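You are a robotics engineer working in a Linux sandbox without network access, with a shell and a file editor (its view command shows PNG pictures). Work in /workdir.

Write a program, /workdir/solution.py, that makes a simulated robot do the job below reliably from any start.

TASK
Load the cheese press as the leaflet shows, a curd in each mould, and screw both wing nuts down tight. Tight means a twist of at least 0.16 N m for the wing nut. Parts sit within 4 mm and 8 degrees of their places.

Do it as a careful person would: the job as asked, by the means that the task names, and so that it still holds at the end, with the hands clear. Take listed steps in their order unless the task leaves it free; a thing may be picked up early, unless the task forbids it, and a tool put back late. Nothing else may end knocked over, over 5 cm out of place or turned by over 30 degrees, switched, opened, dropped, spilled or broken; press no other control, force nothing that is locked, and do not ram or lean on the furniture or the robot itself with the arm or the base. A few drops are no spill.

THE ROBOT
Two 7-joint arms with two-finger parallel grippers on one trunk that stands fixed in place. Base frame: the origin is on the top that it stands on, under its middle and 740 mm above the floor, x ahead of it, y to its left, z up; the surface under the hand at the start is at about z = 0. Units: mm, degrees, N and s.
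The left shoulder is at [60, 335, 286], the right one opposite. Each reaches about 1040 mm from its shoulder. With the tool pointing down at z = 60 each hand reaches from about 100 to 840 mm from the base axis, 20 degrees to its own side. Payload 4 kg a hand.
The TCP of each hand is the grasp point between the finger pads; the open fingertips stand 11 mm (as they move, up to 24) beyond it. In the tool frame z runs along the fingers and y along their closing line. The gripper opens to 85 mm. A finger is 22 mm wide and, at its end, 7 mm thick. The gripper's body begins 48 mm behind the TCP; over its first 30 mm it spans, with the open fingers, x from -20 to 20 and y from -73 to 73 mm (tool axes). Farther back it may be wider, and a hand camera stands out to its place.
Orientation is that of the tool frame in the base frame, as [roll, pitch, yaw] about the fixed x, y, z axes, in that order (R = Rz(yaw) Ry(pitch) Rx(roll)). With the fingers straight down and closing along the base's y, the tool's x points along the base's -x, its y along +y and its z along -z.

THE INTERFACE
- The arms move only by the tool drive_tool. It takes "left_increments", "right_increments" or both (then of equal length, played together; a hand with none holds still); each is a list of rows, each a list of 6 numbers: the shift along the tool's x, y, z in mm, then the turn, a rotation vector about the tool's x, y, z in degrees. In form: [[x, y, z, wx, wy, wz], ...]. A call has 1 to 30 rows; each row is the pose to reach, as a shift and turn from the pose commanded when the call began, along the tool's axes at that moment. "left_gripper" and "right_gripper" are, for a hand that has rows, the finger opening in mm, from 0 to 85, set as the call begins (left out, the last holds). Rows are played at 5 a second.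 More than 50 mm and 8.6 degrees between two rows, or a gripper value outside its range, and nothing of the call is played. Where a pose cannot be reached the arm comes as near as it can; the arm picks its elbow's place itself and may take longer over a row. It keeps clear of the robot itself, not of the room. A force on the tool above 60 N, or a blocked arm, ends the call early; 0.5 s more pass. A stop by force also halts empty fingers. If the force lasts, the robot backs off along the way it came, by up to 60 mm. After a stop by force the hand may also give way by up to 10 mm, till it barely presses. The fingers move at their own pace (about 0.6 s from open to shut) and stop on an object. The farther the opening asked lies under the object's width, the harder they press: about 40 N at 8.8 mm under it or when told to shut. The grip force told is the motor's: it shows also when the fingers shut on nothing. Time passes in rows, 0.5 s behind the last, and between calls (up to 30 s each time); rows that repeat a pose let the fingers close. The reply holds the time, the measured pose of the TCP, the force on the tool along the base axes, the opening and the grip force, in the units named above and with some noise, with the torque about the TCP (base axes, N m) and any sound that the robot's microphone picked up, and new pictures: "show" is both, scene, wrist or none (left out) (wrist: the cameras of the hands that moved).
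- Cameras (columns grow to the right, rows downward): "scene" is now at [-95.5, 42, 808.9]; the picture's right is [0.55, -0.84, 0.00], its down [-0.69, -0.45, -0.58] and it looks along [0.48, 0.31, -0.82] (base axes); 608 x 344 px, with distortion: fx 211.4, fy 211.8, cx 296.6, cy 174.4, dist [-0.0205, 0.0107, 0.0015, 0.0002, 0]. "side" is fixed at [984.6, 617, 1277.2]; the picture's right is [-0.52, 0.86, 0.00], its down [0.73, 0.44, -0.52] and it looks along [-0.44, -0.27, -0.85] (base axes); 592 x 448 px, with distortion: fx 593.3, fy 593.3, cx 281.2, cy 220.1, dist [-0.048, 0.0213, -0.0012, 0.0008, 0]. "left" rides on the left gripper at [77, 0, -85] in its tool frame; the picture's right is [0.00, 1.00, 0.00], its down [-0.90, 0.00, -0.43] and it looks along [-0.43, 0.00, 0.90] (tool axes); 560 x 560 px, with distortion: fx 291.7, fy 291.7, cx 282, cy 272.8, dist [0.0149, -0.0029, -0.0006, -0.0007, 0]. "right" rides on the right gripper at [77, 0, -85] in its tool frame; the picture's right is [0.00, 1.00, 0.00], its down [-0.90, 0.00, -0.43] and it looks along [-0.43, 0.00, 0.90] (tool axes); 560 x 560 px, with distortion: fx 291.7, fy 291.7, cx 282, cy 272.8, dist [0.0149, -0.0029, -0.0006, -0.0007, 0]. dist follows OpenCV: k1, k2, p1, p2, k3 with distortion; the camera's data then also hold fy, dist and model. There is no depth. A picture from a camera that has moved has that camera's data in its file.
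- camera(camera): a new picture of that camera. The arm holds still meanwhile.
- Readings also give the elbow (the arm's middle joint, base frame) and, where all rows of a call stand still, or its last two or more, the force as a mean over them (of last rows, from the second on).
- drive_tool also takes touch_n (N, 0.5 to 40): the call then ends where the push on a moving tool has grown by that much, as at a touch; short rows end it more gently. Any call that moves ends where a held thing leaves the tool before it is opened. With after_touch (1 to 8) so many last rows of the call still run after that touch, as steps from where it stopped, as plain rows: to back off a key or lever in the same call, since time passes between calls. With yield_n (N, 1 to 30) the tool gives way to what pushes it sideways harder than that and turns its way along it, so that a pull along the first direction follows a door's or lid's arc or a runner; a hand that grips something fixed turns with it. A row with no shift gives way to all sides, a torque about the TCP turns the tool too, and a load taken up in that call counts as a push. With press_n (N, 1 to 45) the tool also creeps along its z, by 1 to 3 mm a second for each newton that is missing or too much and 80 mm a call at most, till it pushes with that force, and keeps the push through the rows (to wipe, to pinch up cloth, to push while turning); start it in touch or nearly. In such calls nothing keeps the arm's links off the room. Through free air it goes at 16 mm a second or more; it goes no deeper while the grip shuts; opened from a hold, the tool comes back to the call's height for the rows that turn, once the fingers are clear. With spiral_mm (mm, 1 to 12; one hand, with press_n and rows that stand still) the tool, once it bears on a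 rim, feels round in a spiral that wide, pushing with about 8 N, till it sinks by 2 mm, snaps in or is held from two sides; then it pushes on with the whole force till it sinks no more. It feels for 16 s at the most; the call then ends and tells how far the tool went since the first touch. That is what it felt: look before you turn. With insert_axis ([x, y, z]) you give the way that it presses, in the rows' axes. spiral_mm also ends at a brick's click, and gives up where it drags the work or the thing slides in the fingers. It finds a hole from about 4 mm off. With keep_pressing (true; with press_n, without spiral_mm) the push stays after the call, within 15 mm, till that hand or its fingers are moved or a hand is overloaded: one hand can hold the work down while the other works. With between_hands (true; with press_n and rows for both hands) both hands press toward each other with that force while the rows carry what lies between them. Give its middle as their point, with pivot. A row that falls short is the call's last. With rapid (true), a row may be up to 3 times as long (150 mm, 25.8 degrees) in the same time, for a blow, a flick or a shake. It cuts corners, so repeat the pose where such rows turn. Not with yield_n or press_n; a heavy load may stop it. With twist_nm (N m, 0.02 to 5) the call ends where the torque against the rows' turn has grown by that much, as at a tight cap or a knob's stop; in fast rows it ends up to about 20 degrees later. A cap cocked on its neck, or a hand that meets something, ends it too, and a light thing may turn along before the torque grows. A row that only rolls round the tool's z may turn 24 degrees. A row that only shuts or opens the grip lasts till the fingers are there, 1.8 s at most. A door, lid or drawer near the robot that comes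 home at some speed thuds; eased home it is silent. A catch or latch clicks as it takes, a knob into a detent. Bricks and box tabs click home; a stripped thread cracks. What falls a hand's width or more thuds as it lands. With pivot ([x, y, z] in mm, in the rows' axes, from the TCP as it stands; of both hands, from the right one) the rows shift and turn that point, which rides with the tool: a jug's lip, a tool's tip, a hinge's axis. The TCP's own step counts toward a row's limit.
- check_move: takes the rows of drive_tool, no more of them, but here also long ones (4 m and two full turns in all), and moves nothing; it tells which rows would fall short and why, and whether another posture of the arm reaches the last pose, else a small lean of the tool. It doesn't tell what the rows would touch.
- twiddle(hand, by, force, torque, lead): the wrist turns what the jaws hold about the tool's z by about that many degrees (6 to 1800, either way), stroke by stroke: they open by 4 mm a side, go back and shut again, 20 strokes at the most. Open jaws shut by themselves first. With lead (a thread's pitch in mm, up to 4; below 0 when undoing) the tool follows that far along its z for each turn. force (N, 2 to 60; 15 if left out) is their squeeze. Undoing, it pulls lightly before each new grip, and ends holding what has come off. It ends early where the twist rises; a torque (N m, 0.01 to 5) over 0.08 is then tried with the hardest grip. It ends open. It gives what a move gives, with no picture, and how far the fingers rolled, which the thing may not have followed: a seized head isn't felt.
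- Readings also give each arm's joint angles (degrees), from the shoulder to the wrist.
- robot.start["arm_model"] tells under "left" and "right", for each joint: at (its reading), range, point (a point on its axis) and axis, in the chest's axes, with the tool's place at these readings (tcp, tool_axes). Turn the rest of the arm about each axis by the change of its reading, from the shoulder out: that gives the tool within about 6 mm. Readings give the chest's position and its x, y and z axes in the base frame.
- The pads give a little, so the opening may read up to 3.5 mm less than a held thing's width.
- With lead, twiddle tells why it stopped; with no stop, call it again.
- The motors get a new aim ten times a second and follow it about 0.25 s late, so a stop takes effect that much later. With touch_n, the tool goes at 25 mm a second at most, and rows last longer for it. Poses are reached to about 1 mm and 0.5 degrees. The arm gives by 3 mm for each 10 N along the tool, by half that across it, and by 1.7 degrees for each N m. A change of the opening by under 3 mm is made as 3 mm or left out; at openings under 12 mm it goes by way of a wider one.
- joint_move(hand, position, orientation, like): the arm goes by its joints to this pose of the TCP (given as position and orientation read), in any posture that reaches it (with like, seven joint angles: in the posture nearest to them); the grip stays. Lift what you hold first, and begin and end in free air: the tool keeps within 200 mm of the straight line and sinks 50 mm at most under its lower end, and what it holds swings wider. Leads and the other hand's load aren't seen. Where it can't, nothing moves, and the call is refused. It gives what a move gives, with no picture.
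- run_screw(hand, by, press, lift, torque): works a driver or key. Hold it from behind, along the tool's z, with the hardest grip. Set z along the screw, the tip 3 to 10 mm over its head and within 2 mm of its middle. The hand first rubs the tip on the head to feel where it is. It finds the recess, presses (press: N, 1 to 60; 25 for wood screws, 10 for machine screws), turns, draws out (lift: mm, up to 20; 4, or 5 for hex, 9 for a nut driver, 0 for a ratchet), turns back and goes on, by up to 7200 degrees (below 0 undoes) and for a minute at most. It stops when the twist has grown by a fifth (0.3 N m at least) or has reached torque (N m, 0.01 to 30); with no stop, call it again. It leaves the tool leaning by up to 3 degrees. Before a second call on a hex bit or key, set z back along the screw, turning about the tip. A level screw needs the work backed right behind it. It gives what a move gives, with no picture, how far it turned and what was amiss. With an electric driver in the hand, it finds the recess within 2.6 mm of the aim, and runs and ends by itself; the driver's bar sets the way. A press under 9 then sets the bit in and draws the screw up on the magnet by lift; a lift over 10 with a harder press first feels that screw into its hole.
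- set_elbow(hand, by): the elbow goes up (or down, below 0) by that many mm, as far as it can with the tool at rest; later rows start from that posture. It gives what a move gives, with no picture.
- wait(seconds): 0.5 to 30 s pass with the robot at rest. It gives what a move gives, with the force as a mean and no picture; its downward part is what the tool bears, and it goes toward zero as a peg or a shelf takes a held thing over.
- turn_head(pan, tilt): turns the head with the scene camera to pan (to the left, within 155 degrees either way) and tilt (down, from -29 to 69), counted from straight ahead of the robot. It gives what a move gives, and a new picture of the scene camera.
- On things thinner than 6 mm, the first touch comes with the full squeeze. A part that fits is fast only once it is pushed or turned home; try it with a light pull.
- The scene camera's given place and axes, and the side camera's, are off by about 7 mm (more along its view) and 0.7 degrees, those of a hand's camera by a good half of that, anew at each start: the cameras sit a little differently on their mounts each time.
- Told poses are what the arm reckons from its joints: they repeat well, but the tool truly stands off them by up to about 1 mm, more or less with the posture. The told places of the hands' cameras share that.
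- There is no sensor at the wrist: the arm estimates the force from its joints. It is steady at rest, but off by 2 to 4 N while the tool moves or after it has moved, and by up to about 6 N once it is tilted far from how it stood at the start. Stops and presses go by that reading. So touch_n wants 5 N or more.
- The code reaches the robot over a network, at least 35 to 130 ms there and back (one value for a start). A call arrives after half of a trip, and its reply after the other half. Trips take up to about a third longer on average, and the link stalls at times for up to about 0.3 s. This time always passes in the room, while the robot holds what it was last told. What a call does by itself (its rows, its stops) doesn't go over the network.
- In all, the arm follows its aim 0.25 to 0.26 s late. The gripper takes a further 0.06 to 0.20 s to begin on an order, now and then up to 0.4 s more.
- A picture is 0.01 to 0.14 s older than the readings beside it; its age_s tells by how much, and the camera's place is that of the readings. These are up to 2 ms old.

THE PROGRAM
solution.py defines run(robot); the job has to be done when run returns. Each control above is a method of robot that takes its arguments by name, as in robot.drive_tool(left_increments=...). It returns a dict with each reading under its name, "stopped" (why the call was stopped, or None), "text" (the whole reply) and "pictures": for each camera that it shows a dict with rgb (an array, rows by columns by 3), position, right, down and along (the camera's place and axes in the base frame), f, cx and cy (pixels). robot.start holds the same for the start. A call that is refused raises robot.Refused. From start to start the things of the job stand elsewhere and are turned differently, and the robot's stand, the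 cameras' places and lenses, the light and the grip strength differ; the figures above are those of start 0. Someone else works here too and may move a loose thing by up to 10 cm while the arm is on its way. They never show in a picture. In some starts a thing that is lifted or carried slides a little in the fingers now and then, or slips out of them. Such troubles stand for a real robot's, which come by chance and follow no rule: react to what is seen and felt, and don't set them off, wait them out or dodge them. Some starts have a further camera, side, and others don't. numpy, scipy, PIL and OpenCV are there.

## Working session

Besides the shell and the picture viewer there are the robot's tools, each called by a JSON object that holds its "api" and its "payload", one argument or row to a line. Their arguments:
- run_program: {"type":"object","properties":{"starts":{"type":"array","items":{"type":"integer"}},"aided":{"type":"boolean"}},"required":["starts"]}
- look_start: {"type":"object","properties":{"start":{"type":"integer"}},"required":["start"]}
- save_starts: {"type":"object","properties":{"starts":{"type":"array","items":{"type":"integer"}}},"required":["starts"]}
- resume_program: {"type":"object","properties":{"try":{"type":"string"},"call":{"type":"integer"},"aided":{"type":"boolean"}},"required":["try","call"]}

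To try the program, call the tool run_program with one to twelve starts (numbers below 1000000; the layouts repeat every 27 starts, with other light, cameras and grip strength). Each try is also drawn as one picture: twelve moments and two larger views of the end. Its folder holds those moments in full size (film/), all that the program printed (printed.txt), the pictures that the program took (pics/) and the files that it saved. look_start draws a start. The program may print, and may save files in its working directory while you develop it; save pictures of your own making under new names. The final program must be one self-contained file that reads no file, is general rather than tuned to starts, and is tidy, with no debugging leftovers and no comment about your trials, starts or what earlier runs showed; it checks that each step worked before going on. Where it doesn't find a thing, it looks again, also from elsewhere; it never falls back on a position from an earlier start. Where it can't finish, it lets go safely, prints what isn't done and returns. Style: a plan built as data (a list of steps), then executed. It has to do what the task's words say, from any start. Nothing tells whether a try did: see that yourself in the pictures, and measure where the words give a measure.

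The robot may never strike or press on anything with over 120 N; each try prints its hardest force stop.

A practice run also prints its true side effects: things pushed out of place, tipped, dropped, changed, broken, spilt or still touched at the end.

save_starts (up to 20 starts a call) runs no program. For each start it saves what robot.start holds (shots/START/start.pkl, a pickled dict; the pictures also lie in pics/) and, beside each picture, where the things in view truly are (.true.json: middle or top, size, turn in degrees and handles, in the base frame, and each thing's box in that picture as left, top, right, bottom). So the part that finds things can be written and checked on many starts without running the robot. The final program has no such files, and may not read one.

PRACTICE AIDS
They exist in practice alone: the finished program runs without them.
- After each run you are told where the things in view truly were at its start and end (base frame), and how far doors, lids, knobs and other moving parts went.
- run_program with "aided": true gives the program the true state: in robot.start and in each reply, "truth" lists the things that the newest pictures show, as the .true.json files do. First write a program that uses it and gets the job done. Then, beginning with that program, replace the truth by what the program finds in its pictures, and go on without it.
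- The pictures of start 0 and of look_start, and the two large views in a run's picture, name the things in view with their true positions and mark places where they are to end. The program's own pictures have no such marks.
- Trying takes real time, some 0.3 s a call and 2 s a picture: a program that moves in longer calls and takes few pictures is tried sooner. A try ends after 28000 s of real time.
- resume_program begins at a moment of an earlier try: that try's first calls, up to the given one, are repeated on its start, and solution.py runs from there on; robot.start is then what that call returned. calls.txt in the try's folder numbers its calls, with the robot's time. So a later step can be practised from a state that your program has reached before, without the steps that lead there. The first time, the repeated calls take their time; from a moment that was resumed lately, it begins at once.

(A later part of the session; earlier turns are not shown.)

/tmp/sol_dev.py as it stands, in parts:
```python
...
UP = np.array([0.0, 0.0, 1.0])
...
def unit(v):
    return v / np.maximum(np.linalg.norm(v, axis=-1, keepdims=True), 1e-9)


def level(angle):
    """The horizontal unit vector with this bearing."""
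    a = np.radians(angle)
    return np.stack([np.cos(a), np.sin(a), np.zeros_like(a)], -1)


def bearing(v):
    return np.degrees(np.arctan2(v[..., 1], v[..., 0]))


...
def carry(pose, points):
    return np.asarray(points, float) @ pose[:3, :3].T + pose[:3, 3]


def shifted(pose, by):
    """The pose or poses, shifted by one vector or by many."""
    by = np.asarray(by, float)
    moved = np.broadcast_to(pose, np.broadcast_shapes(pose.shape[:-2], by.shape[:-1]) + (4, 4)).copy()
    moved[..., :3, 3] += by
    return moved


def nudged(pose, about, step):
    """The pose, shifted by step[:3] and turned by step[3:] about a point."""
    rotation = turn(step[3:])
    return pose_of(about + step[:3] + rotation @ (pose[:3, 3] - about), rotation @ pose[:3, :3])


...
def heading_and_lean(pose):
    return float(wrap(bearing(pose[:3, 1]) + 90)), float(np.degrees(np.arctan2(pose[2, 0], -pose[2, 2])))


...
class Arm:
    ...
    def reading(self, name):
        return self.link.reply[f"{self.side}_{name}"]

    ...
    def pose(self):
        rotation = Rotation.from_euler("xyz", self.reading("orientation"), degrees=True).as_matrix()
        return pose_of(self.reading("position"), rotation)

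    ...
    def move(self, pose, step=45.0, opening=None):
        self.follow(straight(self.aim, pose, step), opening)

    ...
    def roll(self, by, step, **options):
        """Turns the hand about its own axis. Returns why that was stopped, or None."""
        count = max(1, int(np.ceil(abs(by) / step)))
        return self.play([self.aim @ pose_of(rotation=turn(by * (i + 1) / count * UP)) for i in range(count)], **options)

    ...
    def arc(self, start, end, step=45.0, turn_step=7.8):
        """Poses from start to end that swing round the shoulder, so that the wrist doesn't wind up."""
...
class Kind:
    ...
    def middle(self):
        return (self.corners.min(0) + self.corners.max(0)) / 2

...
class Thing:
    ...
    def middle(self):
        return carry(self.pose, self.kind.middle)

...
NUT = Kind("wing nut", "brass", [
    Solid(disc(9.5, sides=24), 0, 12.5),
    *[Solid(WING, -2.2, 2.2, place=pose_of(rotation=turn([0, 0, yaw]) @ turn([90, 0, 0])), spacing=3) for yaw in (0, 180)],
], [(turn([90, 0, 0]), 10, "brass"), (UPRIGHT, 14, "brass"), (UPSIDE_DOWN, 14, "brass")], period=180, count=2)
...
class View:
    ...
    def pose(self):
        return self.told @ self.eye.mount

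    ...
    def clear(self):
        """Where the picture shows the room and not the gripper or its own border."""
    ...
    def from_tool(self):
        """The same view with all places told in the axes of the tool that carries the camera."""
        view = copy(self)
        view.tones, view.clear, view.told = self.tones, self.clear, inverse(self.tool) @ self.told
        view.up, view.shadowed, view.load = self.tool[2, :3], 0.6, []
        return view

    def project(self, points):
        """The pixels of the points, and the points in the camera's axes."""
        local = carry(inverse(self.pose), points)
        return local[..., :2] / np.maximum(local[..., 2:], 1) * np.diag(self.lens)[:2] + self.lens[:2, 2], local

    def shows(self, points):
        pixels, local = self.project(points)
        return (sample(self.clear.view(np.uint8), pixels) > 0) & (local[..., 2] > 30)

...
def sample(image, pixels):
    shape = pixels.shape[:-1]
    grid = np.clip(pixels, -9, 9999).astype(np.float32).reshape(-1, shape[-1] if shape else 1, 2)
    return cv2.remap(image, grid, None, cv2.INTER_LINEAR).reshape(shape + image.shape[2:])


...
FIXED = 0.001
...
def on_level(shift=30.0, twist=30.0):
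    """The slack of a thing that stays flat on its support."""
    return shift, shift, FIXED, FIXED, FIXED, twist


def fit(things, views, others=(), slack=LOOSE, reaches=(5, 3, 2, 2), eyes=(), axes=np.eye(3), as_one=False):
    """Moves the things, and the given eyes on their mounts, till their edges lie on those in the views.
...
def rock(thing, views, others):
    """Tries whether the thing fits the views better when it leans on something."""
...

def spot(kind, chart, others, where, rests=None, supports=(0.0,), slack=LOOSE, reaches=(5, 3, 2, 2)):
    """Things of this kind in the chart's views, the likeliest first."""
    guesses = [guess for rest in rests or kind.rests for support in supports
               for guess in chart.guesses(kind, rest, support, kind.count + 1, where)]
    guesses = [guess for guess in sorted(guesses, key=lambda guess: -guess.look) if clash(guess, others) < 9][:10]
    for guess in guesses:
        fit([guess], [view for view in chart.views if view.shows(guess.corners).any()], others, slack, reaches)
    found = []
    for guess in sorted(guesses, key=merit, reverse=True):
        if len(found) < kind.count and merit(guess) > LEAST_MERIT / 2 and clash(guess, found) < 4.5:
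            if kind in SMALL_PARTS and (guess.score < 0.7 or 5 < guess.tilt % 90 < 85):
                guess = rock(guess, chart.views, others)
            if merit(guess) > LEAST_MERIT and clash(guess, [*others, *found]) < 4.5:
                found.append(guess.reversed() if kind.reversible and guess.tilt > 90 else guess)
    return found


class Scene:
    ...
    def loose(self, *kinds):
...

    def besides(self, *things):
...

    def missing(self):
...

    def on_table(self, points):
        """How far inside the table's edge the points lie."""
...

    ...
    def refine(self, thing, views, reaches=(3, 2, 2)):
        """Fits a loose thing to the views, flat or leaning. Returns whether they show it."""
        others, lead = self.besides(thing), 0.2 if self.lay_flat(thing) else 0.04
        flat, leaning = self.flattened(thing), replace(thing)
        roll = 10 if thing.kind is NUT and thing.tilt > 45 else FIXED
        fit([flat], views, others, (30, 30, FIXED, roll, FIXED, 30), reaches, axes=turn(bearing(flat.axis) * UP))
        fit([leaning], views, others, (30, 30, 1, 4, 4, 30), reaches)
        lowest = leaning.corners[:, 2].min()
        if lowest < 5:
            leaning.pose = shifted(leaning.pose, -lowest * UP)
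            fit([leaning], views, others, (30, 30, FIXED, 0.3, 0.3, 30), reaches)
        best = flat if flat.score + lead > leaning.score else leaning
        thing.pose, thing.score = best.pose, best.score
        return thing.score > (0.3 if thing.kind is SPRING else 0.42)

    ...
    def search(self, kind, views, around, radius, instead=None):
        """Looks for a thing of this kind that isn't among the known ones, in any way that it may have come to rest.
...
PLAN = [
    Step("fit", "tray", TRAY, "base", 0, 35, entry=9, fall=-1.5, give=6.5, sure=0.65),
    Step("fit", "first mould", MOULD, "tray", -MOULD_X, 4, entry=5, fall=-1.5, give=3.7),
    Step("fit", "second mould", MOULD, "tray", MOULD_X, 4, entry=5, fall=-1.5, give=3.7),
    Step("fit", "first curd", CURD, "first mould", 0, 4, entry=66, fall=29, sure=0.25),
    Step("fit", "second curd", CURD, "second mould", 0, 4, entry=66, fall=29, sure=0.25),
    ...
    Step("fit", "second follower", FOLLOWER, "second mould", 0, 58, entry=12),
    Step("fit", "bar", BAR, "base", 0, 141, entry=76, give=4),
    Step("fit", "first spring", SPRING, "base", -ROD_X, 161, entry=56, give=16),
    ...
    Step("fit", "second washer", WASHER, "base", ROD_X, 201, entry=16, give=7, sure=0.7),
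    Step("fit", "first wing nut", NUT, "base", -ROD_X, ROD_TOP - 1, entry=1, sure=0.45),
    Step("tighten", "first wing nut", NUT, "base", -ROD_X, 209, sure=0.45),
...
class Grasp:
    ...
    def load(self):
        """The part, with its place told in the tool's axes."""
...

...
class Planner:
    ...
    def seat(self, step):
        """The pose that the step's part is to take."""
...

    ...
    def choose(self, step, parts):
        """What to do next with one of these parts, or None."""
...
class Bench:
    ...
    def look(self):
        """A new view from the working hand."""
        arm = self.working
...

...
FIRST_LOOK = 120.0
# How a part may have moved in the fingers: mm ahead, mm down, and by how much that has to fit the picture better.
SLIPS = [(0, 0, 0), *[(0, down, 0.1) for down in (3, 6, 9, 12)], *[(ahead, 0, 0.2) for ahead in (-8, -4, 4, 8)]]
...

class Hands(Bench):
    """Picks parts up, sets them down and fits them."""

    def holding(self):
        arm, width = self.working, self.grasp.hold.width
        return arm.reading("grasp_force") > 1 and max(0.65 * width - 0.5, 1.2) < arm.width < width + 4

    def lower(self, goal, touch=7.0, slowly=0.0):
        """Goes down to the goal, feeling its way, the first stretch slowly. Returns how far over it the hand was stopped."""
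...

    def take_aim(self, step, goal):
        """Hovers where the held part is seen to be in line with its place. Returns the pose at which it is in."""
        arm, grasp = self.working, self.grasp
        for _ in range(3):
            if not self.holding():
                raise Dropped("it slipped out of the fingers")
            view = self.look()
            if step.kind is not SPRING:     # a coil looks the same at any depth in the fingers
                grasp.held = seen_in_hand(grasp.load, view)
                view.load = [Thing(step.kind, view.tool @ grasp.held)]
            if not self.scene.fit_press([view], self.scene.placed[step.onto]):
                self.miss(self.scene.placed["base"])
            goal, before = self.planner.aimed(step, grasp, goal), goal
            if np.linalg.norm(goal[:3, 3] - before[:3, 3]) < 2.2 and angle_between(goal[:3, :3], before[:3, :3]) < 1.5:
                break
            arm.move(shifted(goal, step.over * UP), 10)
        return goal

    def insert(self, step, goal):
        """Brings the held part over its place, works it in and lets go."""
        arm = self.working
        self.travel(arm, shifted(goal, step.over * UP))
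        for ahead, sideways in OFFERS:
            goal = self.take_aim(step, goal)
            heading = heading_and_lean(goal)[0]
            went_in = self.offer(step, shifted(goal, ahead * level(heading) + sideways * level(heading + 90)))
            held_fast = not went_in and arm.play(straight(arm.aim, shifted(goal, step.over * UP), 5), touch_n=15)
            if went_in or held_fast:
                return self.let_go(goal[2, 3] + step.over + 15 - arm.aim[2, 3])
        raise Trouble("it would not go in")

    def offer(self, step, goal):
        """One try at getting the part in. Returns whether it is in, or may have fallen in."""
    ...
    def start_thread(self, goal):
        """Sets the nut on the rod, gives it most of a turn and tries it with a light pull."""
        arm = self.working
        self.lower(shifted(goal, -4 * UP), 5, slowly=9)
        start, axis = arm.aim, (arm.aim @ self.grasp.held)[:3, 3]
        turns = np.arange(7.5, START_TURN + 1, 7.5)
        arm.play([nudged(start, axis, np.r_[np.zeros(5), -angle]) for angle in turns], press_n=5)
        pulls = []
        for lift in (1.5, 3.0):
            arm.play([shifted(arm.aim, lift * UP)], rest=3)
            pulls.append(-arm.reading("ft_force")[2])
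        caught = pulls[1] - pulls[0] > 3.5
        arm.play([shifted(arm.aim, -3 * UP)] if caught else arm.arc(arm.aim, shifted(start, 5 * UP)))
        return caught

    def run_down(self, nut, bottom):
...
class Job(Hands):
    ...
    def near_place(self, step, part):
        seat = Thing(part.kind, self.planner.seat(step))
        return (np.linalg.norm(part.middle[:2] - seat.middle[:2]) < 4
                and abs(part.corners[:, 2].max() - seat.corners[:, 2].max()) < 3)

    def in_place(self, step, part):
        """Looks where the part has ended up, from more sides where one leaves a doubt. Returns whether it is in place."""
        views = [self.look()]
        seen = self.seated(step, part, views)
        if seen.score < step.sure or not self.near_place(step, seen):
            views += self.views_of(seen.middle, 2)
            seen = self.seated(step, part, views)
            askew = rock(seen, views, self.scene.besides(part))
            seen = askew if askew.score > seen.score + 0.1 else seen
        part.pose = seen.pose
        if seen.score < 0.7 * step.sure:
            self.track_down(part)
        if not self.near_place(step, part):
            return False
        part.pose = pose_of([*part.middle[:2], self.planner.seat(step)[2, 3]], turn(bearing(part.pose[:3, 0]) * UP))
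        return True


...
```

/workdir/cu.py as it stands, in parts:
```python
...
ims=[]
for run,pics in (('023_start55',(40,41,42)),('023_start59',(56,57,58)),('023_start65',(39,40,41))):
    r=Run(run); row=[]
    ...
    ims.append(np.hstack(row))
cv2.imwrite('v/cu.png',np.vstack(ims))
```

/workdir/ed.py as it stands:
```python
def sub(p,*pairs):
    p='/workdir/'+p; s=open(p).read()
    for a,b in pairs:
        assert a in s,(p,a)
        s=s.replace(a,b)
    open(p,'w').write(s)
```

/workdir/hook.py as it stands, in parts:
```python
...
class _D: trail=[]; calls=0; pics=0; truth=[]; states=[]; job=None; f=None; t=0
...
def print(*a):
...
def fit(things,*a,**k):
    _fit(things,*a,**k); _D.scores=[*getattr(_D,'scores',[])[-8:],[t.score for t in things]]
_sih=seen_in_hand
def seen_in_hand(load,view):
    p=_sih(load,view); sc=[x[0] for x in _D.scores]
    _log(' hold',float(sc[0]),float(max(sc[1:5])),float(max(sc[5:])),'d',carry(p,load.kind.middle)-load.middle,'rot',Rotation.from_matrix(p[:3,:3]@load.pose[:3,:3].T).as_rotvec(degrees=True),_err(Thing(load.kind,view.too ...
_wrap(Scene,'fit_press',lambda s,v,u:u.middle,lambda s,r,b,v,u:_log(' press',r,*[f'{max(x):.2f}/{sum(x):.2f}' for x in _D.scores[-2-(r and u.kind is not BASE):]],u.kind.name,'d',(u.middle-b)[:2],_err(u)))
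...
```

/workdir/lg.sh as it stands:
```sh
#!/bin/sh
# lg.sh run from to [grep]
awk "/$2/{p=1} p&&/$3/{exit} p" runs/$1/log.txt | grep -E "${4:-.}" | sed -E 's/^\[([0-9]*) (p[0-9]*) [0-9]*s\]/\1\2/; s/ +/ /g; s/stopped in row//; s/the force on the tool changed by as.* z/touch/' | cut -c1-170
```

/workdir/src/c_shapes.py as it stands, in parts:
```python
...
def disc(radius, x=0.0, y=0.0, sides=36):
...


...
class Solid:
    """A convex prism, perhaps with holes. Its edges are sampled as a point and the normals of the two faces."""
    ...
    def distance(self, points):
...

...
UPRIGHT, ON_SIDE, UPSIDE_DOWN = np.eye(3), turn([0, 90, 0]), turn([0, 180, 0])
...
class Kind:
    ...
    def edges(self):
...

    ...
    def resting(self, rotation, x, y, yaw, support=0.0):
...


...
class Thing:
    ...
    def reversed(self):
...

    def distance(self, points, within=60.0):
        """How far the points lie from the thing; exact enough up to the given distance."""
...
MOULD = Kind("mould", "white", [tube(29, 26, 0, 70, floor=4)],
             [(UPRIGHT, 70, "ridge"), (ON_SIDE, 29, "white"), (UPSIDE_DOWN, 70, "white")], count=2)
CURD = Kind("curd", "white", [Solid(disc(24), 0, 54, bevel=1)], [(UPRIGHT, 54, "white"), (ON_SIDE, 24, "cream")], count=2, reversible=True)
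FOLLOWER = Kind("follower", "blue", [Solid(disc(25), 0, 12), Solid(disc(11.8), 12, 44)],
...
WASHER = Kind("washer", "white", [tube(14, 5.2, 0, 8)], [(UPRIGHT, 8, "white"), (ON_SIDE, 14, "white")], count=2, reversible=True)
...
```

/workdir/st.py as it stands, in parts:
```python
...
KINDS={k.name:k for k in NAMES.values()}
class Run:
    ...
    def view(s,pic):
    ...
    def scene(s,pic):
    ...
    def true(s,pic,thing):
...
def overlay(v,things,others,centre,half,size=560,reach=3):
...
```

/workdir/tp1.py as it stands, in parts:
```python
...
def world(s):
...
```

```bash
cd /workdir && cat > tr.py <<'E'
import pickle,sys,numpy as np
T=pickle.load(open(f'runs/{sys.argv[1]}/trail.pkl','rb')); s=sys.argv[2]
for i in range(int(sys.argv[3]),int(sys.argv[4])+1):
    t=T[i-1]
    if s+'_position' in t and t['name']!='camera': print(i,{k[:5]:v for k,v in t['args'].items()} if t['name']=='drive_tool' else t['name'],t[s+'_position'],t[s+'_orientation'],t[s+'_ft_force'],t[s+'_wrist_torque'],t[s+'_gripper_width'],(t['stopped'] or '')[15:18])
E
./lg.sh 023_start65 "fit the bar" "fit the first spring" "plan|picked|press|lower|stop" | cut -c1-130 | tail -22; ./lg.sh 023_start65 "fit the first wing" "xxx" | cut -c1-130 | grep -v "roll 1.50" | head -70
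```

```text
353p59 stop  5 (right hand): touch [350.2, 248.3]
353p59 lower {'slowly': 10} 78.15 F [-0.5, 0.4, -0.9]
355p59 stop  3 (right hand): touch [350.2, 248.1]
355p59 lower {'slowly': 5} 77.95 F [-0.3, -1.1, -0.7]
357p59 stop  3 (right hand): touch [350.2, 248.0]
357p59 lower {'slowly': 5} 77.85 F [1.1, -1.1, -1.1]
359p59 stop  4 (right hand): touch [350.2, 245.3]
359p59 lower {'slowly': 5} 75.15 F [0.4, -4.4, -2.9]
361p60 press True 0.78/1.52 0.79/1.55 press base d [-0.2 -0.2] err [-0.3 1.3 0. ] ttilt 0 dyaw -0.8
363p61 press True 0.75/1.30 0.75/1.32 press base d [-0.1 -0.2] err [-0.5 1.1 0. ] ttilt 0 dyaw -0.6
368p61 stop  22 (right hand): touch [350.2, 182.4]
369p61 stop  4 (right hand): touch [350.2, 182.4]
369p61 lower {'slowly': 10} 10.72 F [0.6, -0.6, -0.5]
371p61 stop  4 (right hand): touch [350.2, 182.4]
371p61 lower {'slowly': 5} 10.72 F [0.5, -0.7, 0.3]
373p61 stop  3 (right hand): touch [350.2, 182.4]
373p61 lower {'slowly': 5} 10.72 F [0.4, -0.8, 0.1]
375p61 stop  4 (right hand): touch [350.2, 182.3]
375p61 lower {'slowly': 5} 10.62 F [-0.4, -0.9, 0.5]
376p61 stop  4 (right hand): touch [350.2, 185.4]
379p62 press True 0.72/2.02 0.91/3.73 press base d [-3.7 0.3] err [-0.1 0.4 0. ] ttilt 0 dyaw 0.3
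391p64 press True 0.96/4.31 0.96/4.31 press base d [-0.3 0.2] err [-0.5 0.6 0. ] ttilt 0 dyaw 0.3
566p86 ===== fit the first wing nut
566p86 plan right [ 786.4 -338.1 9.6] tilt 90 hl [ 1.9 12. ] [ 657.3 -330.7 27. ] hl [15. 12.] 7.60
571p87 refine wing nut 0.83 [-0.5 0.1 0. ] tilt 90.01 err [-0.1 0. -0.4] ttilt 90 dyaw 0.6
573p88 refine wing nut 0.79 [ 0.2 -0.1 0. ] tilt 90.00 err [ 0.1 -0. -0.4] ttilt 90 dyaw 0.6
583p88 picked w 16.30 F 27.90 strain 22.99
588p88 ===== fit the first wing nut
588p88 plan right [ 659.7 -330. 9.7] tilt 90 hl [104.7 -35. ] [ 659.7 -345.5 25.1] hl [90. 55.] 4.24
594p89 refine wing nut 0.87 [ 0.9 2.8 -0.1] tilt 89.99 err [ 0.6 -1.2 -0.4] ttilt 90 dyaw -0.7
596p90 refine wing nut 0.82 [0.2 0.2 0. ] tilt 90.01 err [ 0.8 -0.9 -0.4] ttilt 90 dyaw 0.3
604p90 picked w 48.00 F 23.80 strain 8.00
610p90 ===== fit the first wing nut
610p90 plan right [ 659.7 -329.9 12. ] tilt 0 hl [0.4 0. ] final hl [131.4 0. ] 0.54
615p91 refine wing nut 0.72 [-0.5 -0.2 0. ] tilt 0.00 err [-0.7 -0.1 0. ] ttilt 0 dyaw 0.9
617p92 refine wing nut 0.69 [ 0.2 -0.1 0. ] tilt 0.00 err [-0.5 -0.2 0. ] ttilt 0 dyaw 0.9
626p92 picked w 19.20 F 25.20 strain 28.40
630p93 hold 0.54 0.56 0.45 d [-0.2 0. -0. ] rot [ 0. -0. 0.] err [ 1.1 -0.4 -0.9] ttilt 0 dyaw 1.4
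630p93 press True 0.91/5.64 0.91/5.69 press base d [ 0.5 -0.4] err [-0.2 0.7 0. ] ttilt 0 dyaw 0.5
630p93 INJECT [-0.1 2.2 -0. ]
633p93 stop  8 (right hand): touch [350.2, 242.1]
634p93 stop  4 (right hand): touch [350.2, 242.1]
634p93 lower {'slowly': 9} 3.61 F [-1.2, 0.0, 0.3]
637p93 rest [ 487.2 -235.5 242.2] [1.0, -0.9, 2.7]
638p93 rest [ 486.5 -235.3 244.2] [0.4, -0.4, -0.6]
640p93 thread False [ 487.3 -235.2 244.6] [-0.7, 0.5, 0.1]
640p93 OFFER failed
642p94 hold 0.36 0.59 0.66 d [0. 0. 4.7] rot [0. 0. 0.] err [ 2.5 -2.2 -5.3] ttilt 0 dyaw -0.8
642p94 press True 0.91/5.21 0.91/5.23 press base d [-0.2 0.1] err [0.5 0.8 0. ] ttilt 0 dyaw 0.5
644p95 hold 0.58 0.51 0.53 d [-0.1 0.1 0. ] rot [0. 0. 0.] err [ 2.9 -2.4 -5.6] ttilt 0 dyaw -0.8
644p95 press True 0.91/5.17 0.91/5.20 press base d [-0. 0.] err [0.5 0.8 0. ] ttilt 0 dyaw 0.5
648p95 lower {'slowly': 9} 0.00 F [-0.3, -0.4, 0.5]
651p95 rest [ 485.1 -236.9 241.8] [0.0, -1.4, 1.8]
652p95 rest [ 485. -236.8 243.6] [-0.5, -1.3, -2.1]
653p95 thread True [ 484.8 -236.7 241.6] [-1.8, -0.4, 1.9]
656p96 press True 0.89/5.32 0.90/5.34 press base d [-0.2 0.3] err [0.3 1.1 0. ] ttilt 0 dyaw 0.4
656p96 seated 1 0.51 [-1. -1.5 0. ] err [ 1.5 1.4 -1. ] ttilt 1 dyaw -0.3
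667p98 press True 0.92/6.75 0.92/6.75 press base d [-0.1 0.3] err [0.2 1.3 0. ] ttilt 0 dyaw 0.4
667p98 seated 3 0.49 [-1.1 -1.5 0. ] err [ 1.4 1.7 -1. ] ttilt 1 dyaw -0.6
667p98 askew 0.49 [0. 0. 0.] 0.00
667p98 ===== tighten the first wing nut
675p98 roll 97.01 Tz 0.06 w 25.00 q7 -43.00 [-0.8, 0.6, 0.1]
681p98 roll 208.00 Tz 0.10 w 25.00 q7 -38.60 [-0.3, -0.5, 1.0]
687p98 roll 208.00 Tz 0.09 w 25.00 q7 -35.40 [-0.5, 0.1, 0.3]
693p98 roll 208.00 Tz 0.08 w 25.00 q7 -41.60 [-0.2, -1.5, 0.1]
699p98 roll 208.00 Tz 0.06 w 25.00 q7 -36.80 [-0.4, 0.2, -0.4]
705p98 roll 208.00 Tz 0.16 w 25.00 q7 -33.80 [-1.5, -0.1, 0.1]
711p98 roll 208.00 Tz 0.09 w 25.00 q7 -40.10 [0.5, 0.3, -0.7]
717p98 roll 208.00 Tz 0.05 w 25.00 q7 -81.60 [-0.8, 0.7, 0.2]
723p98 roll 208.00 Tz 0.02 w 25.00 q7 -89.10 [-0.9, 1.0, 0.2]
729p98 roll 208.00 Tz 0.13 w 25.00 q7 -91.00 [-1.3, 0.8, 0.4]
735p98 roll 208.00 Tz 0.07 w 25.00 q7 -90.90 [-0.6, 0.5, -0.4]
741p98 roll 208.00 Tz 0.07 w 25.00 q7 -93.10 [-0.6, 0.3, 0.3]
747p98 roll 208.00 Tz 0.13 w 25.00 q7 -93.00 [-0.9, -0.2, -0.2]
753p98 roll 208.00 Tz 0.09 w 25.00 q7 -92.60 [-0.9, -0.3, 0.2]
759p98 roll 208.00 Tz 0.12 w 25.00 q7 -92.30 [-0.6, 0.0, 0.0]
765p98 roll 208.00 Tz 0.05 w 25.00 q7 -92.70 [-0.5, -0.1, 0.3]
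771p98 roll 208.00 Tz 0.18 w 25.00 q7 -91.90 [0.4, -0.3, -0.3]
777p98 roll 208.00 Tz 0.09 w 25.00 q7 -91.20 [-0.8, -0.8, 1.5]
780p99 press True 0.91/6.29 0.91/6.32 press base d [0.3 0.5] err [0.5 1.8 0. ] ttilt 0 dyaw 0.5
780p99 seated 1 0.04 [ 0.6 -0.4 -0. ] err [162.6 -94.9 213. ] ttilt 122 dyaw 44.1
796p101 press True 0.95/6.99 0.95/7.00 press base d [-0.1 0.1] err [0.4 1.9 0. ] ttilt 0 dyaw 0.5
796p101 seated 3 0.05 [ 2.1 -0.1 0. ] err [163.9 -94.5 213. ] ttilt 122 dyaw 44.2
796p101 askew 0.06 [ 1.8 -1.1 1.2] 13.35
815p104 search wing nut 3 160 (array([ 322.7, -139.9, 5.4]), 128, np.float64(0.8), np.float64(0.43), 'err [-0.3 1.1 -2.6] ttilt 12
844p109 search wing nut 8 330 (array([ 323.7, -140.1, 6.4]), 127, np.float64(0.79), np.float64(0.62), 'err [ 0.7 0.9 -1.6] ttilt 1
844p109 PRINT tighten the first wing nut: it does not come tight
844p109 ===== fit the first wing nut
844p109 plan right [ 955.9 -110.8 9.6] tilt 90 hl [12.3 45. ] [ 660. -299.8 24.2] hl [90. 45.] 9.29
851p110 refine wing nut 0.71 [ 0.8 0.2 -0. ] tilt 90.03 err [-0.3 -0.6 -0.4] ttilt 90 dyaw 0.4
853p111 refine wing nut 0.75 [-0.1 -0.5 0. ] tilt 90.02 err [-0.2 -1. -0.4] ttilt 90 dyaw 0.4
863p111 picked w 47.70 F 23.50 strain 1.37
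```

```bash
cd /workdir && python tr.py 023_start65 right 362 378; grep -h -A0 -E " rest | thread " runs/02[0-3]*/log.txt | awk '/ rest /{n=split($0,a,","); gsub(/\]/,"",a[n]); p=p" "a[n]} / thread /{print $5,p; p=""}' | awk '{print $1,$(NF-1),$NF}' | sort | tr '\n' ';'
```

```text
362 {} [522.0, -133.9, 272.5] [180.0, -27.0, 71.6] [1.4, -2.4, -4.8] [0.53, 0.16, 0.21] 35.8 
364 {'touch': 7.0} [521.9, -134.5, 251.6] [-179.9, -27.0, 71.6] [-0.6, -1.9, -1.5] [0.15, -0.01, 0.08] 35.8 
365 {} [523.2, -135.6, 251.7] [180.0, -27.0, 71.6] [-1.0, -1.3, -1.7] [0.1, -0.11, 0.05] 35.8 
366 {} [523.4, -136.5, 252.2] [180.0, -27.0, 71.6] [-0.4, -1.0, -2.7] [0.08, -0.06, 0.05] 35.8 
367 {} [522.1, -136.4, 252.0] [180.0, -27.0, 71.6] [0.6, -1.0, -2.3] [0.03, 0.09, 0.14] 35.8 
368 {'touch': 7.0} [522.7, -136.8, 182.4] [-180.0, -27.3, 71.4] [0.6, -1.1, -0.3] [0.17, 0.12, 0.22] 35.8 22 
369 {'touch': 7.0} [522.7, -136.8, 182.4] [179.9, -27.3, 71.5] [0.6, -0.6, -0.5] [0.02, 0.16, 0.19] 35.8 4 (
370 {} [522.8, -136.6, 182.4] [-179.8, -26.8, 71.2] [0.3, -0.8, 2.3] [-0.02, 0.16, 0.41] 35.8 
371 {'touch': 5} [522.7, -136.6, 182.4] [-179.9, -26.8, 71.3] [0.5, -0.7, 0.3] [0.17, 0.09, 0.28] 35.8 4 (
372 {} [522.7, -136.6, 182.4] [-180.0, -26.9, 71.4] [0.0, -0.6, 2.3] [-0.07, 0.17, 0.2] 35.8 
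373 {'touch': 5} [522.7, -136.6, 182.4] [-180.0, -26.9, 71.4] [0.4, -0.8, 0.1] [0.17, 0.04, 0.28] 35.8 3 (
374 {} [522.7, -136.7, 182.3] [-179.9, -27.2, 71.2] [-1.0, -1.6, 2.9] [0.21, 0.06, 0.44] 35.8 
375 {'touch': 5} [522.7, -136.7, 182.3] [179.9, -27.2, 71.3] [-0.4, -0.9, 0.5] [0.19, 0.03, 0.22] 35.8 4 (
376 {'touch': 15} [520.4, -135.7, 185.4] [179.8, -27.1, 71.4] [-4.0, -1.7, -1.7] [0.14, 0.2, 0.19] 35.8 4 (
377 {'right': 45.0} [520.6, -135.7, 185.3] [179.8, -27.3, 71.5] [0.3, -2.4, -1.6] [0.45, 0.15, 0.29] 45.1 
378 {} [521.9, -136.2, 284.7] [179.9, -26.9, 71.2] [-0.1, 0.0, -3.7] [0.23, -0.04, 0.13] 45.1 
False 2.2 -0.1;False 2.7 -0.6;True -1.7 -9.8;True 0.2 -5.1;True 0.8 -9.2;True 1.1 -3.8;True 1.6 -2.5;True 1.6 -5.5;True 1.7 -3.9;True 1.7 -4.8;True 1.7 -8.7;True 1.8 -2.1;True 1.8 -4.7;True 1.8 -5.0;True 1.8 -7.8;True 1.9 -3.9;True 2.4 -3.7;True 2.6 -3.8;True 2.9 -1.7;True 3.0 -5.2;True 3.2 -1.4;True 3.2 -3.9;
```

```bash
cd /workdir
python - <<'E' 2>&1 | tail -20
from ed import sub
sub('src/c_shapes.py',('[Solid(disc(24), 0, 54, bevel=1)], [(UPRIGHT, 54, "white"), (ON_SIDE, 24, "cream")], count=2','[Solid(disc(23.5), 0, 54, bulge=1.3)],\n            [(UPRIGHT, 54, "white"), (ON_SIDE, 23, "cream")], count=2'))
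from st import *
r=Run('023_start59'); sc=r.scene(37); m=sc.loose(MOULD)[0]; o=sc.besides(m); ims=[]
for ps in ((33,),(34,),(35,),(33,34,35),(36,),(37,),(36,37)):
    V=[r.view(p) for p in ps]; a,b=replace(m),m.reversed()
    for t in (a,b): fit([t],V,o,(30,30,1,4,4,30),(5,3,2,2))
    print(ps,round(a.score,2),round(b.score,2))
    if len(ps)==1: ims.append(overlay(V[0],[b],o,b.middle,60 if ps[0]<36 else 100,300))
cv2.imwrite('v/cu.png',np.hstack(ims))
E
```

```text
(33,) 0.7 0.75
(34,) 0.75 0.81
(35,) 0.83 0.82
(33, 34, 35) 0.79 0.86
(36,) 0.91 0.88
(37,) 0.87 0.87
(36, 37) 0.92 0.92
```

View /workdir/v/cu.png

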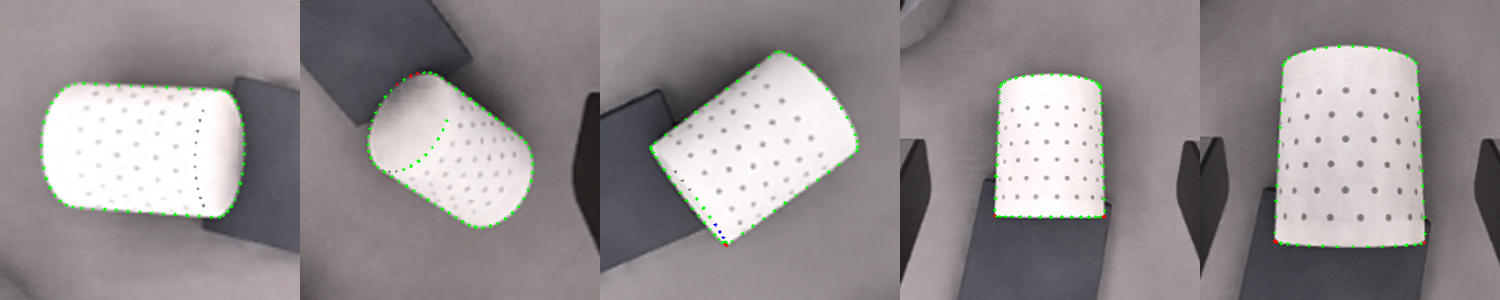

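```bash
cd /workdir && cat > mo.py <<'E'
from st import *
def spotted(mould,views,zs):
    normals=level(np.arange(0,360,4))@mould.pose[:3,:3].T
    points=mould.pose[:3,3]+29*normals+np.array(zs)[:,None,None]*mould.axis
    total=n=0
    for view in views:
        b=sample(view.tones,view.project(points)[0])[...,0]
        dips=np.minimum(np.roll(b,2,1),np.roll(b,-2,1))-b
        seen=view.shows(points)&((unit(view.pose[:3,3]-points)*normals).sum(-1)>.5)
        total+=np.clip(dips[seen]-.02,0,.2).sum(); n+=seen.sum()
    return total/(n+20)
r=Run('023_start59'); sc=r.scene(37); m=sc.loose(MOULD)[0].reversed(); o=sc.besides(m)
for ps in ((33,),(34,),(35,),(36,),(37,)):
    V=[r.view(p) for p in ps]; fit([m],V,o,(30,30,1,4,4,30))
    print(ps,[int(1000*spotted(m,V,[z])) for z in range(4,14)],[int(1000*spotted(m.reversed(),V,[z])) for z in range(4,22)])
E
python mo.py 2>&1 | tail
```

```text
(33,) [0, 0, 0, 0, 6, 9, 3, 0, 0, 0] [0, 0, 0, 0, 0, 0, 0, 0, 0, 0, 0, 0, 1, 6, 5, 0, 0, 0]
(34,) [0, 0, 0, 0, 1, 7, 7, 3, 0, 0] [0, 0, 0, 0, 0, 0, 0, 0, 0, 0, 0, 1, 6, 6, 3, 0, 0, 0]
(35,) [0, 0, 0, 0, 5, 19, 15, 1, 0, 0] [0, 0, 0, 0, 0, 0, 0, 0, 0, 0, 0, 0, 11, 17, 6, 0, 0, 0]
(36,) [0, 0, 0, 0, 8, 28, 23, 0, 0, 0] [0, 0, 0, 0, 0, 0, 0, 0, 0, 0, 0, 0, 11, 27, 15, 0, 0, 0]
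(37,) [0, 0, 0, 0, 9, 44, 17, 0, 0, 0] [0, 0, 0, 0, 0, 0, 0, 0, 0, 0, 0, 0, 19, 22, 21, 0, 0, 0]
```

```bash
cd /workdir && python - <<'E'
from ed import sub
sub('src/e_scene.py',('''def spot(kind''','''def drain_holes(mould, views):
    """How clearly the views show a ring of dark spots just over the mould's floor."""
    normals = level(np.arange(0, 360, 4)) @ mould.pose[:3, :3].T
    points = mould.pose[:3, 3] + 29 * normals + np.arange(6, 13)[:, None, None] * mould.axis
    dips = [np.zeros(100)]
    for view in views:
        brightness = sample(view.tones, view.project(points)[0])[..., 0]
        beside = np.minimum(np.roll(brightness, 2, 1), np.roll(brightness, -2, 1))
        facing = (unit(view.pose[:3, 3] - points) * normals).sum(-1) > 0.5
        dips.append((beside - brightness)[facing & view.shows(points)])
    return min(0.2, 30 * np.clip(np.concatenate(dips) - 0.02, 0, 0.2).mean())


def right_way_round(thing, views, others):
    """The thing, turned end for end where it is a mould that fits the views better so, or where its ends are alike."""
    other = thing.reversed()
    if thing.kind is MOULD:
        fit([other], views, others, on_level(1, FIXED), (2, 2))
        return max(thing, other, key=lambda mould: mould.score + drain_holes(mould, views))
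    return other if thing.kind.reversible and thing.tilt > 100 else thing


def spot(kind'''),
("found.append(guess.reversed() if kind.reversible and guess.tilt > 90 else guess)","found.append(right_way_round(guess, chart.views, others))"),
("best = flat if flat.score + lead > leaning.score else leaning","best = right_way_round(flat if flat.score + lead > leaning.score else leaning, views, others)"))
s=open('src/h_job.py').read()
a=s.index("# How a part may have moved"); b=s.index("class Hands")
s=s[:a]+'''# How a part may have moved in the fingers, on its way or in a try that failed: mm ahead, mm down, degrees round the
# pads, and by how much that has to fit the picture better than no move.
SLID = [*[(0, down, 0, 0.1) for down in (3, 6, 9, 12)], *[(ahead, 0, 0, 0.2) for ahead in (-8, -4, 4, 8)]]
BUMPED = [*[(0, down, 0, 0.18) for down in (-4, 4, 8)], *[(ahead, 0, 0, 0.08) for ahead in (-3, 3)],
          *[(0, 0, angle, 0.08) for angle in (-18, -12, -6, 6, 12, 18)]]
# Where a part is offered to its place, one try after the other: mm ahead and mm sideways.
OFFERS = [(0, 0), (0, 0), (1.8, 0), (-1.8, 0), (0, 1.8), (0, -1.8)]
RUBS = (2.8, 4.0)


def seen_in_hand(load, view, moves):
    """The pose of a held part in the tool's axes, as the hand's camera shows it."""
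    close = view.from_tool()
    axes = np.array([np.cross(close.up, [0, 1, 0]), [0, 1, 0], -close.up]).T
    overhang = np.sign(load.middle[1]) * (abs(load.middle[1]) > 20)     # a part held by its edge sags as it slides
    play, pivot = 0.18 if load.kind.radius < 50 else FIXED, (load.kind.radius / 100) ** 2
    tries = []
    for ahead, down, angle, handicap in [(0, 0, 0, 0), *moves]:
        pose = nudged(load.pose, load.middle, np.r_[axes @ [ahead, 0, down], axes @ [overhang * down / 2, 0, 0]])
        pads = min(load.middle[2], 12) * UP
        seen = replace(load, pose=nudged(pose, pads, np.array([0, 0, 0, 0, angle, 0])))
        slack = (FIXED, 0.3, 3) if down else (3 if ahead else play, 0.3, FIXED)
        fit([seen], [close], (), (*slack, 1 if overhang else FIXED, 2 if angle else pivot, FIXED), (8, 5, 3, 2), axes=axes)
        if not handicap or np.abs(seen.corners - load.corners).max() > 1.5:
            tries.append(replace(seen, score=seen.score - handicap))
    return max(tries, key=merit).pose


'''+s[b:]
open('src/h_job.py','w').write(s)
sub('src/h_job.py',
("def take_aim(self, step, goal):","def take_aim(self, step, goal, moves):"),
("seen_in_hand(grasp.load, view)","seen_in_hand(grasp.load, view, moves)"),
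("""        for ahead, sideways in OFFERS:
            goal = self.take_aim(step, goal)
""","""        for number, (ahead, sideways) in enumerate(OFFERS if step.kind is NUT else OFFERS[:4]):
            goal = self.take_aim(step, goal, BUMPED if number else SLID)
"""),
("""        pulls = []
        for lift in (1.5, 3.0):
            arm.play([shifted(arm.aim, lift * UP)], rest=3)
            pulls.append(-arm.reading("ft_force")[2])
        caught = pulls[1] - pulls[0] > 3.5
        arm.play([shifted(arm.aim, -3 * UP)] if caught else arm.arc(arm.aim, shifted(start, 5 * UP)))
        return caught
""","""        eased, forces = shifted(arm.aim, 1.5 * UP), []
        for lift in (0, 3.5, 5.5, 7.5):
            arm.play([shifted(eased, lift * UP)], rest=3)
            forces.append(arm.reading("ft_force")[2])
            if forces[0] - forces[-1] > 7:
                arm.play([eased])
                return True
        arm.play(arm.arc(arm.aim, shifted(start, 7 * UP)))
        return False
"""),
("""        return (np.linalg.norm(part.middle[:2] - seat.middle[:2]) < 4
""","""        return (np.linalg.norm(part.middle[:2] - seat.middle[:2]) < 4 and part.tilt < 8
"""),
("""            askew = rock(seen, views, self.scene.besides(part))
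            seen = askew if askew.score > seen.score + 0.1 else seen
""","""        if seen.score < step.sure:
            askew = right_way_round(rock(seen, views, others), views, others)
            seen = askew if askew.score > seen.score + 0.15 else seen
"""),
("        views = [self.look()]\n        seen =","        views, others = [self.look()], self.scene.besides(part)\n        seen ="))
sub('src/f_plan.py',("sure=0.25","sure=0.4"),("entry=76, give=4","entry=76, give=14"))
sub('hook.py',("def seen_in_hand(load,view):\n    p=_sih(load,view); sc=[x[0] for x in _D.scores]","def seen_in_hand(load,view,m):\n    p=_sih(load,view,m); sc=[x[0] for x in _D.scores[-len(m)-1:]]"),
("float(max(sc[1:5])),float(max(sc[5:]))","*[float(max([0]+[c for c,h in zip(sc[1:],m) if h[i]])) for i in (1,0,2)]"),("[])[-8:]","[])[-14:]"))
E
cat > ih3.py <<'E'
from st import *
import sol_dev
f0=sol_dev.fit; sc=[]
def f(t,*a,**k): f0(t,*a,**k); sc.append(t[0].score)
sol_dev.fit=f
for run in sys.argv[1:]:
    r=Run(run); prev=None; n=0
    for x in r.S:
        if x['by'][0]=='take_aim' and prev['by'][0]=='take_aim' and x['call']>prev['call']+3 and x['held'][0] not in('spring','curd') and n<9:
            n+=1; load=Thing(KINDS[x['held'][0]],x['held'][1]); v=r.view(x['pic']); sc.clear(); p=seen_in_hand(load,v,BUMPED); t=Thing(load.kind,v.tool@p); tr=r.true(x['pic'],t)
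            print(run[-2:],x['pic'],load.kind.name,round(sc[0],2),[round(max(c for c,h in zip(sc[1:],BUMPED) if h[i]),2).item() for i in (1,0,2)],'before',v.tool[:3,:3].T@(v.load[0].middle-tr['centre']),'after',v.tool[:3,:3].T@(t.middle-tr['centre']),round(t.tilt),tr['tilt'])
        prev=x
E
python ih3.py 023_start65 023_start59 2>&1 | tail -20
cat > ud.py <<'E'
from st import *
r=Run('023_start59')
for ps in ((36,37),(38,39)):
    sc=r.scene(ps[0]); m=sc.loose(MOULD)[0]; t=m.tilt; sc.refine(m,[r.view(p) for p in ps]); print(t,m.tilt,m.score)
sc=r.scene(33); print(sc.search(MOULD,[r.view(p) for p in (33,34,35)],np.array([90,120,0.]),160).tilt)
E
python ud.py 2>&1 | tail -4; cat tp1.py | head -40
```

```text
65 49 follower 0.36 [0.34, 0.35, 0.72] before [-0.07  0.91  0.65] after [-1.17  0.94  0.6 ] 8 7
65 60 pressing bar 0.62 [0.78, 0.78, 0.76] before [ 1.02  0.1  -2.22] after [ 0.43  0.4  -2.5 ] 2 1
65 94 wing nut 0.36 [0.55, 0.64, 0.47] before [-3.26  0.36  0.6 ] after [-1.08  0.47  0.59] 0 0
65 133 wing nut 0.37 [0.64, 0.64, 0.51] before [1.18 0.56 2.29] after [-2.    0.78  2.29] 0 1
59 212 follower 0.55 [0.56, 0.6, 0.64] before [-0.15  0.27 -0.25] after [-1.03  0.71 -0.3 ] 2 0
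59 213 follower 0.58 [0.57, 0.63, 0.62] before [-0.6   0.9   0.24] after [-0.52  0.78  0.25] 1 1
59 214 follower 0.59 [0.59, 0.62, 0.64] before [-0.11  0.56 -0.45] after [-0.02  0.42 -0.45] 0 0
59 215 follower 0.56 [0.55, 0.63, 0.61] before [0.25 0.74 0.15] after [0.13 0.85 0.15] 0 0
59 216 follower 0.55 [0.55, 0.61, 0.6] before [-0.07  1.28 -0.16] after [-0.03  1.12 -0.16] 0 0
59 220 follower 0.61 [0.64, 0.6, 0.49] before [-0.76 -0.15 -1.06] after [-0.65 -0.07 -1.03] 0 0
59 221 follower 0.57 [0.57, 0.58, 0.56] before [-0.15 -0.17 -0.33] after [-0.22 -0.09 -0.34] 0 0
59 222 follower 0.63 [0.59, 0.65, 0.63] before [ 0.36  0.43 -0.34] after [ 0.18  0.24 -0.38] 1 1
59 223 follower 0.59 [0.61, 0.59, 0.56] before [-0.04 -0.36 -0.83] after [ 0.05 -0.34 -0.81] 0 1
    return cv2.remap(image, grid, None, cv2.INTER_LINEAR).reshape(shape + image.shape[2:])
           ~~~~~~~~~^^^^^^^^^^^^^^^^^^^^^^^^^^^^^^^^^^^^^
cv2.error: OpenCV(4.12.0) /io/opencv/modules/imgproc/src/imgwarp.cpp:694: error: (-215:Assertion failed) !ssize.empty() in function 'remapBilinear'

from dev import *
import pickle
def layout(s):
    T={}
    fs=glob.glob(f'shots/{s}/pics/*.true.json')
    for t in [t for f in fs for t in json.load(open(f))['things']]+[t for f in glob.glob(f'runs/019_start{s+27}/survey.json') for t in json.load(open(f))['truth']]: T[t['name'],tuple(t['centre'])]=t
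    out=[]
    for t in T.values():
        k=NAMES[t['name']]; R=turn([90,0,0]) if k is NUT else ON_SIDE if t['tilt']==90 else UPRIGHT
        z=max(0,t['foot_top_z'][0]) if t['tilt'] in(0,90) else 8
        out.append(Thing(k,k.resting(R,*t['centre'][:2],t['yaw'],z)))
    return out
def world(s):
    rob=types.SimpleNamespace(start=pickle.load(open(f'shots/{s}/start.pkl','rb')),Refused=Exception)
    link=Link(rob); arms=[Arm(link,x) for x in('left','right')]
    sc=Scene([a.shoulder for a in arms]); sc.things=layout(s)
    hull=cv2.convexHull(np.concatenate([t.corners[:,:2] for t in sc.things]).astype(np.float32))
    im=np.zeros((500,400),np.uint8); cv2.fillConvexPoly(im,((hull+[200,1000])/4).astype(np.int32),1)
    d=4*(cv2.distanceTransform(im,cv2.DIST_L2,5)-cv2.distanceTransform(1-im,cv2.DIST_L2,5))+70
    sc.on_table=lambda P:sample(d,(P[...,:2]+[200,1000])/4)
    sc.placed['base']=sc.of(BASE)[0]
    return sc,arms,Planner(sc,arms)
if __name__=='__main__':
  for s in map(int,sys.argv[1:]):
    sc,arms,pl=world(s); t0=time.time(); out=[]; tr=0
    for step in PLAN:
        o=''
        for k in range(4):
            c=pl.choose(step,sc.loose(step.kind))
            if c is None: o+='FAIL'; part=sc.loose(step.kind)[0]; break
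            g=c.grasp; part=g.part; a=g.arm; lean=heading_and_lean(g.pose)[1]; t1=time.time()
            try:
                pl.route(a,a.parking,shifted(g.pose,HOVER*UP),g.opening)
                r=pl.route(a,shifted(g.pose,20*UP),shifted(c.goal,(step.entry-step.fall+25 if c.final else 20)*UP),g.hold.width,Thing(part.kind,g.held),[part]); 
                h=max(carry(p@g.held,part.kind.corners)[:,2].min() for p in r)-(step.entry+25+pl.seat(step)[2,3] if c.final else 87)
            except Trouble: h=999
            tr+=time.time()-t1
            o+=a.side[0].upper()+(f'{lean:.0f}' if abs(lean)>1 else '')+(f'^{h:.0f}' if h>45 else '')
            if c.final: o+=f'({c.cost:.0f})' if c.cost>3.5 else ''; break
            o+='>'; l=c.goal@g.held; part.pose=part.kind.resting(UPRIGHT,*carry(l,part.kind.middle)[:2],bearing(l[:3,0])) if l[2,2]>.5 else l
```

```bash
cd /workdir && python ud.py 2>&1 | grep -v "^ *[~^]*$" | head -20 | cut -c1-200; sed -n 41,60p tp1.py
```

```text
82.5444923542269 98.11081916783739 0.9234001050591852
0.0 179.99999494900698 0.9118969195897921
Traceback (most recent call last):
  File "/workdir/ud.py", line 5, in <module>
    sc=r.scene(33); print(sc.search(MOULD,[r.view(p) for p in (33,34,35)],np.array([90,120,0.]),160).tilt)
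  File "/tmp/sol_dev.py", line 1048, in search
    where = self.on_table(cells) > 0
  File "/tmp/sol_dev.py", line 938, in on_table
    return self.grid.at(self.margin, points)
  File "/tmp/sol_dev.py", line 687, in at
    return sample(layer, (np.asarray(points)[..., :2] - self.low) / self.cell)
  File "/tmp/sol_dev.py", line 659, in sample
    return cv2.remap(image, grid, None, cv2.INTER_LINEAR).reshape(shape + image.shape[2:])
cv2.error: OpenCV(4.12.0) /io/opencv/modules/imgproc/src/imgwarp.cpp:694: error: (-215:Assertion failed) !ssize.empty() in function 'remapBilinear'
        part.pose=pl.seat(step); sc.placed[step.name]=part; out.append(step.kind.name.split()[-1][:2]+':'+o)
    print(s,f'{time.time()-t0:.0f}s/{tr:.0f}',*out,flush=True)
```

```bash
cd /workdir && sed -i 's/    for step in PLAN:/    for step in [s for s in PLAN if s.action=="fit"]:/' tp1.py && sed -i 's/        return sc$/        sc.margin=np.full((500,375),100,np.float32)\n        return sc/' st.py && python ud.py 2>&1 | tail -1
cat > tp2.py <<'E'
from tp1 import *
rng=np.random.default_rng(int(sys.argv[1]))
fits=[s for s in PLAN if s.action=='fit']
for it in range(int(sys.argv[2])):
    s=int(rng.integers(27)); sc,arms,pl=world(s); n=int(rng.choice([2,4,6,7,9,11,13]))
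    if sc.missing(): continue
    for step in fits[:n]:
        p=sc.loose(step.kind)[0]; p.pose=pl.seat(step); sc.placed[step.name]=p
    step=fits[n]; part=sc.loose(step.kind)[0]; a0,a1=part.middle[:2],pl.seat(step)[:2,3]; R=step.kind.rests[rng.integers(step.kind not in(NUT,WASHER),len(step.kind.rests))][0]
    for _ in range(100):
        xy=a0+rng.uniform()*(a1-a0)+rng.normal(0,45,2); part.pose=step.kind.resting(R,*xy,rng.uniform(0,360))
        pts=carry(part.pose,part.kind.edges[:,0])
        if min(o.distance(pts).min() for o in sc.besides(part))>0 and sc.on_table(part.middle)>10: break
    gap=min((round(o.distance(pts).min()),o.kind.name) for o in sc.besides(part)); o=''; t0=time.time(); tilt=part.tilt
    for k in range(6):
        c=pl.choose(step,[part])
        if c is None: o+='FAIL'; break
        g=c.grasp; o+=g.arm.side[0].upper()+f'{heading_and_lean(g.pose)[1]:.0f}'
        if c.final: break
        o+='>'; l=c.goal@g.held; part.pose=part.kind.resting(UPRIGHT,*carry(l,part.kind.middle)[:2],bearing(l[:3,0])) if l[2,2]>.5 else l
    if 'FAIL' in o or k>2 or tilt>135: print(s,step.kind.name,round(tilt),xy.round(),gap,o,f'{time.time()-t0:.0f}s',flush=True)
E
(python tp1.py $(seq 0 26) > /tmp/tp1.txt 2>&1 &) ; timeout 560 python tp2.py 0 90 2>&1 | tail -40; grep -c . /tmp/tp1.txt; grep -E "FAIL|999|Error" /tmp/tp1.txt | cut -c1-250
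```

```text
97.50823247252492
0 mould 180 [348. 496.] (0, 'slate') L-45>L35>L12 4s
18 pressing bar 90 [194. -21.] (3, 'press base') FAIL 0s
21 follower 180 [348. 304.] (37, 'press base') FAIL 2s
25 pressing bar 90 [ 337. -140.] (20, 'press base') FAIL 0s
15 pressing bar 90 [ 248. -368.] (11, 'column') FAIL 0s
21 spring 90 [486. 105.] (2, 'press base') FAIL 1s
11 pressing bar 90 [ 748. -230.] (30, 'washer') FAIL 0s
20 follower 180 [512.  79.] (60, 'column') FAIL 3s
21 pressing bar 90 [352.  77.] (5, 'press base') FAIL 0s
7 pressing bar 90 [ 781. -228.] (53, 'press base') FAIL 0s
0 pressing bar 90 [282.  78.] (0, 'spring') FAIL 0s
20 follower 180 [548.  93.] (60, 'column') FAIL 2s
26 pressing bar 90 [ 479. -422.] (33, 'peg board') FAIL 0s
3 follower 180 [438. 276.] (12, 'press base') FAIL 2s
26 wing nut 180 [ 543. -413.] (60, 'column') L45>L-35>L0 3s
2 wing nut 90 [ 179. -158.] (3, 'press base') FAIL 0s
23 wing nut 180 [ 513. -508.] (43, 'leaflet') L45>L-35>R0 3s
3 pressing bar 90 [ 231. -135.] (2, 'peg board') FAIL 0s
26 follower 180 [453. -46.] (28, 'wing nut') FAIL 2s
17 pressing bar 90 [ 396. -471.] (2, 'washer') FAIL 0s
8 follower 180 [359. 363.] (1, 'press base') FAIL 2s
22 follower 180 [372.  37.] (35, 'slate') FAIL 3s
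17 pressing bar 90 [ 325. -375.] (29, 'press base') FAIL 0s
18 mould 180 [253. 545.] (60, 'column') R55>L35>L-12 4s
6 wing nut 180 [ 408. -129.] (13, 'press base') FAIL 4s
14 wing nut 180 [ 327. -291.] (12, 'press base') R-45>R-35>L0 5s
14 pressing bar 90 [ 240. -442.] (49, 'spring') FAIL 0s
22 mould 180 [300. 262.] (51, 'slate') L-45>L35>L0 7s
15 mould 180 [369. 155.] (60, 'column') R-45>R35>R0 5s
19 pressing bar 90 [280. -28.] (4, 'press base') FAIL 0s
9 pressing bar 90 [ 197. -498.] (39, 'wing nut') FAIL 0s
9 pressing bar 90 [ 347. -562.] (45, 'wing nut') FAIL 0s
9
6 16s/2 tr:L12 mo:R12 mo:L cu:R cu:L fo:L fo:R12 ba:FAIL sp:L12 sp:R-12 wa:L wa:L12 nu:L-45>R nu:L-45>R
```

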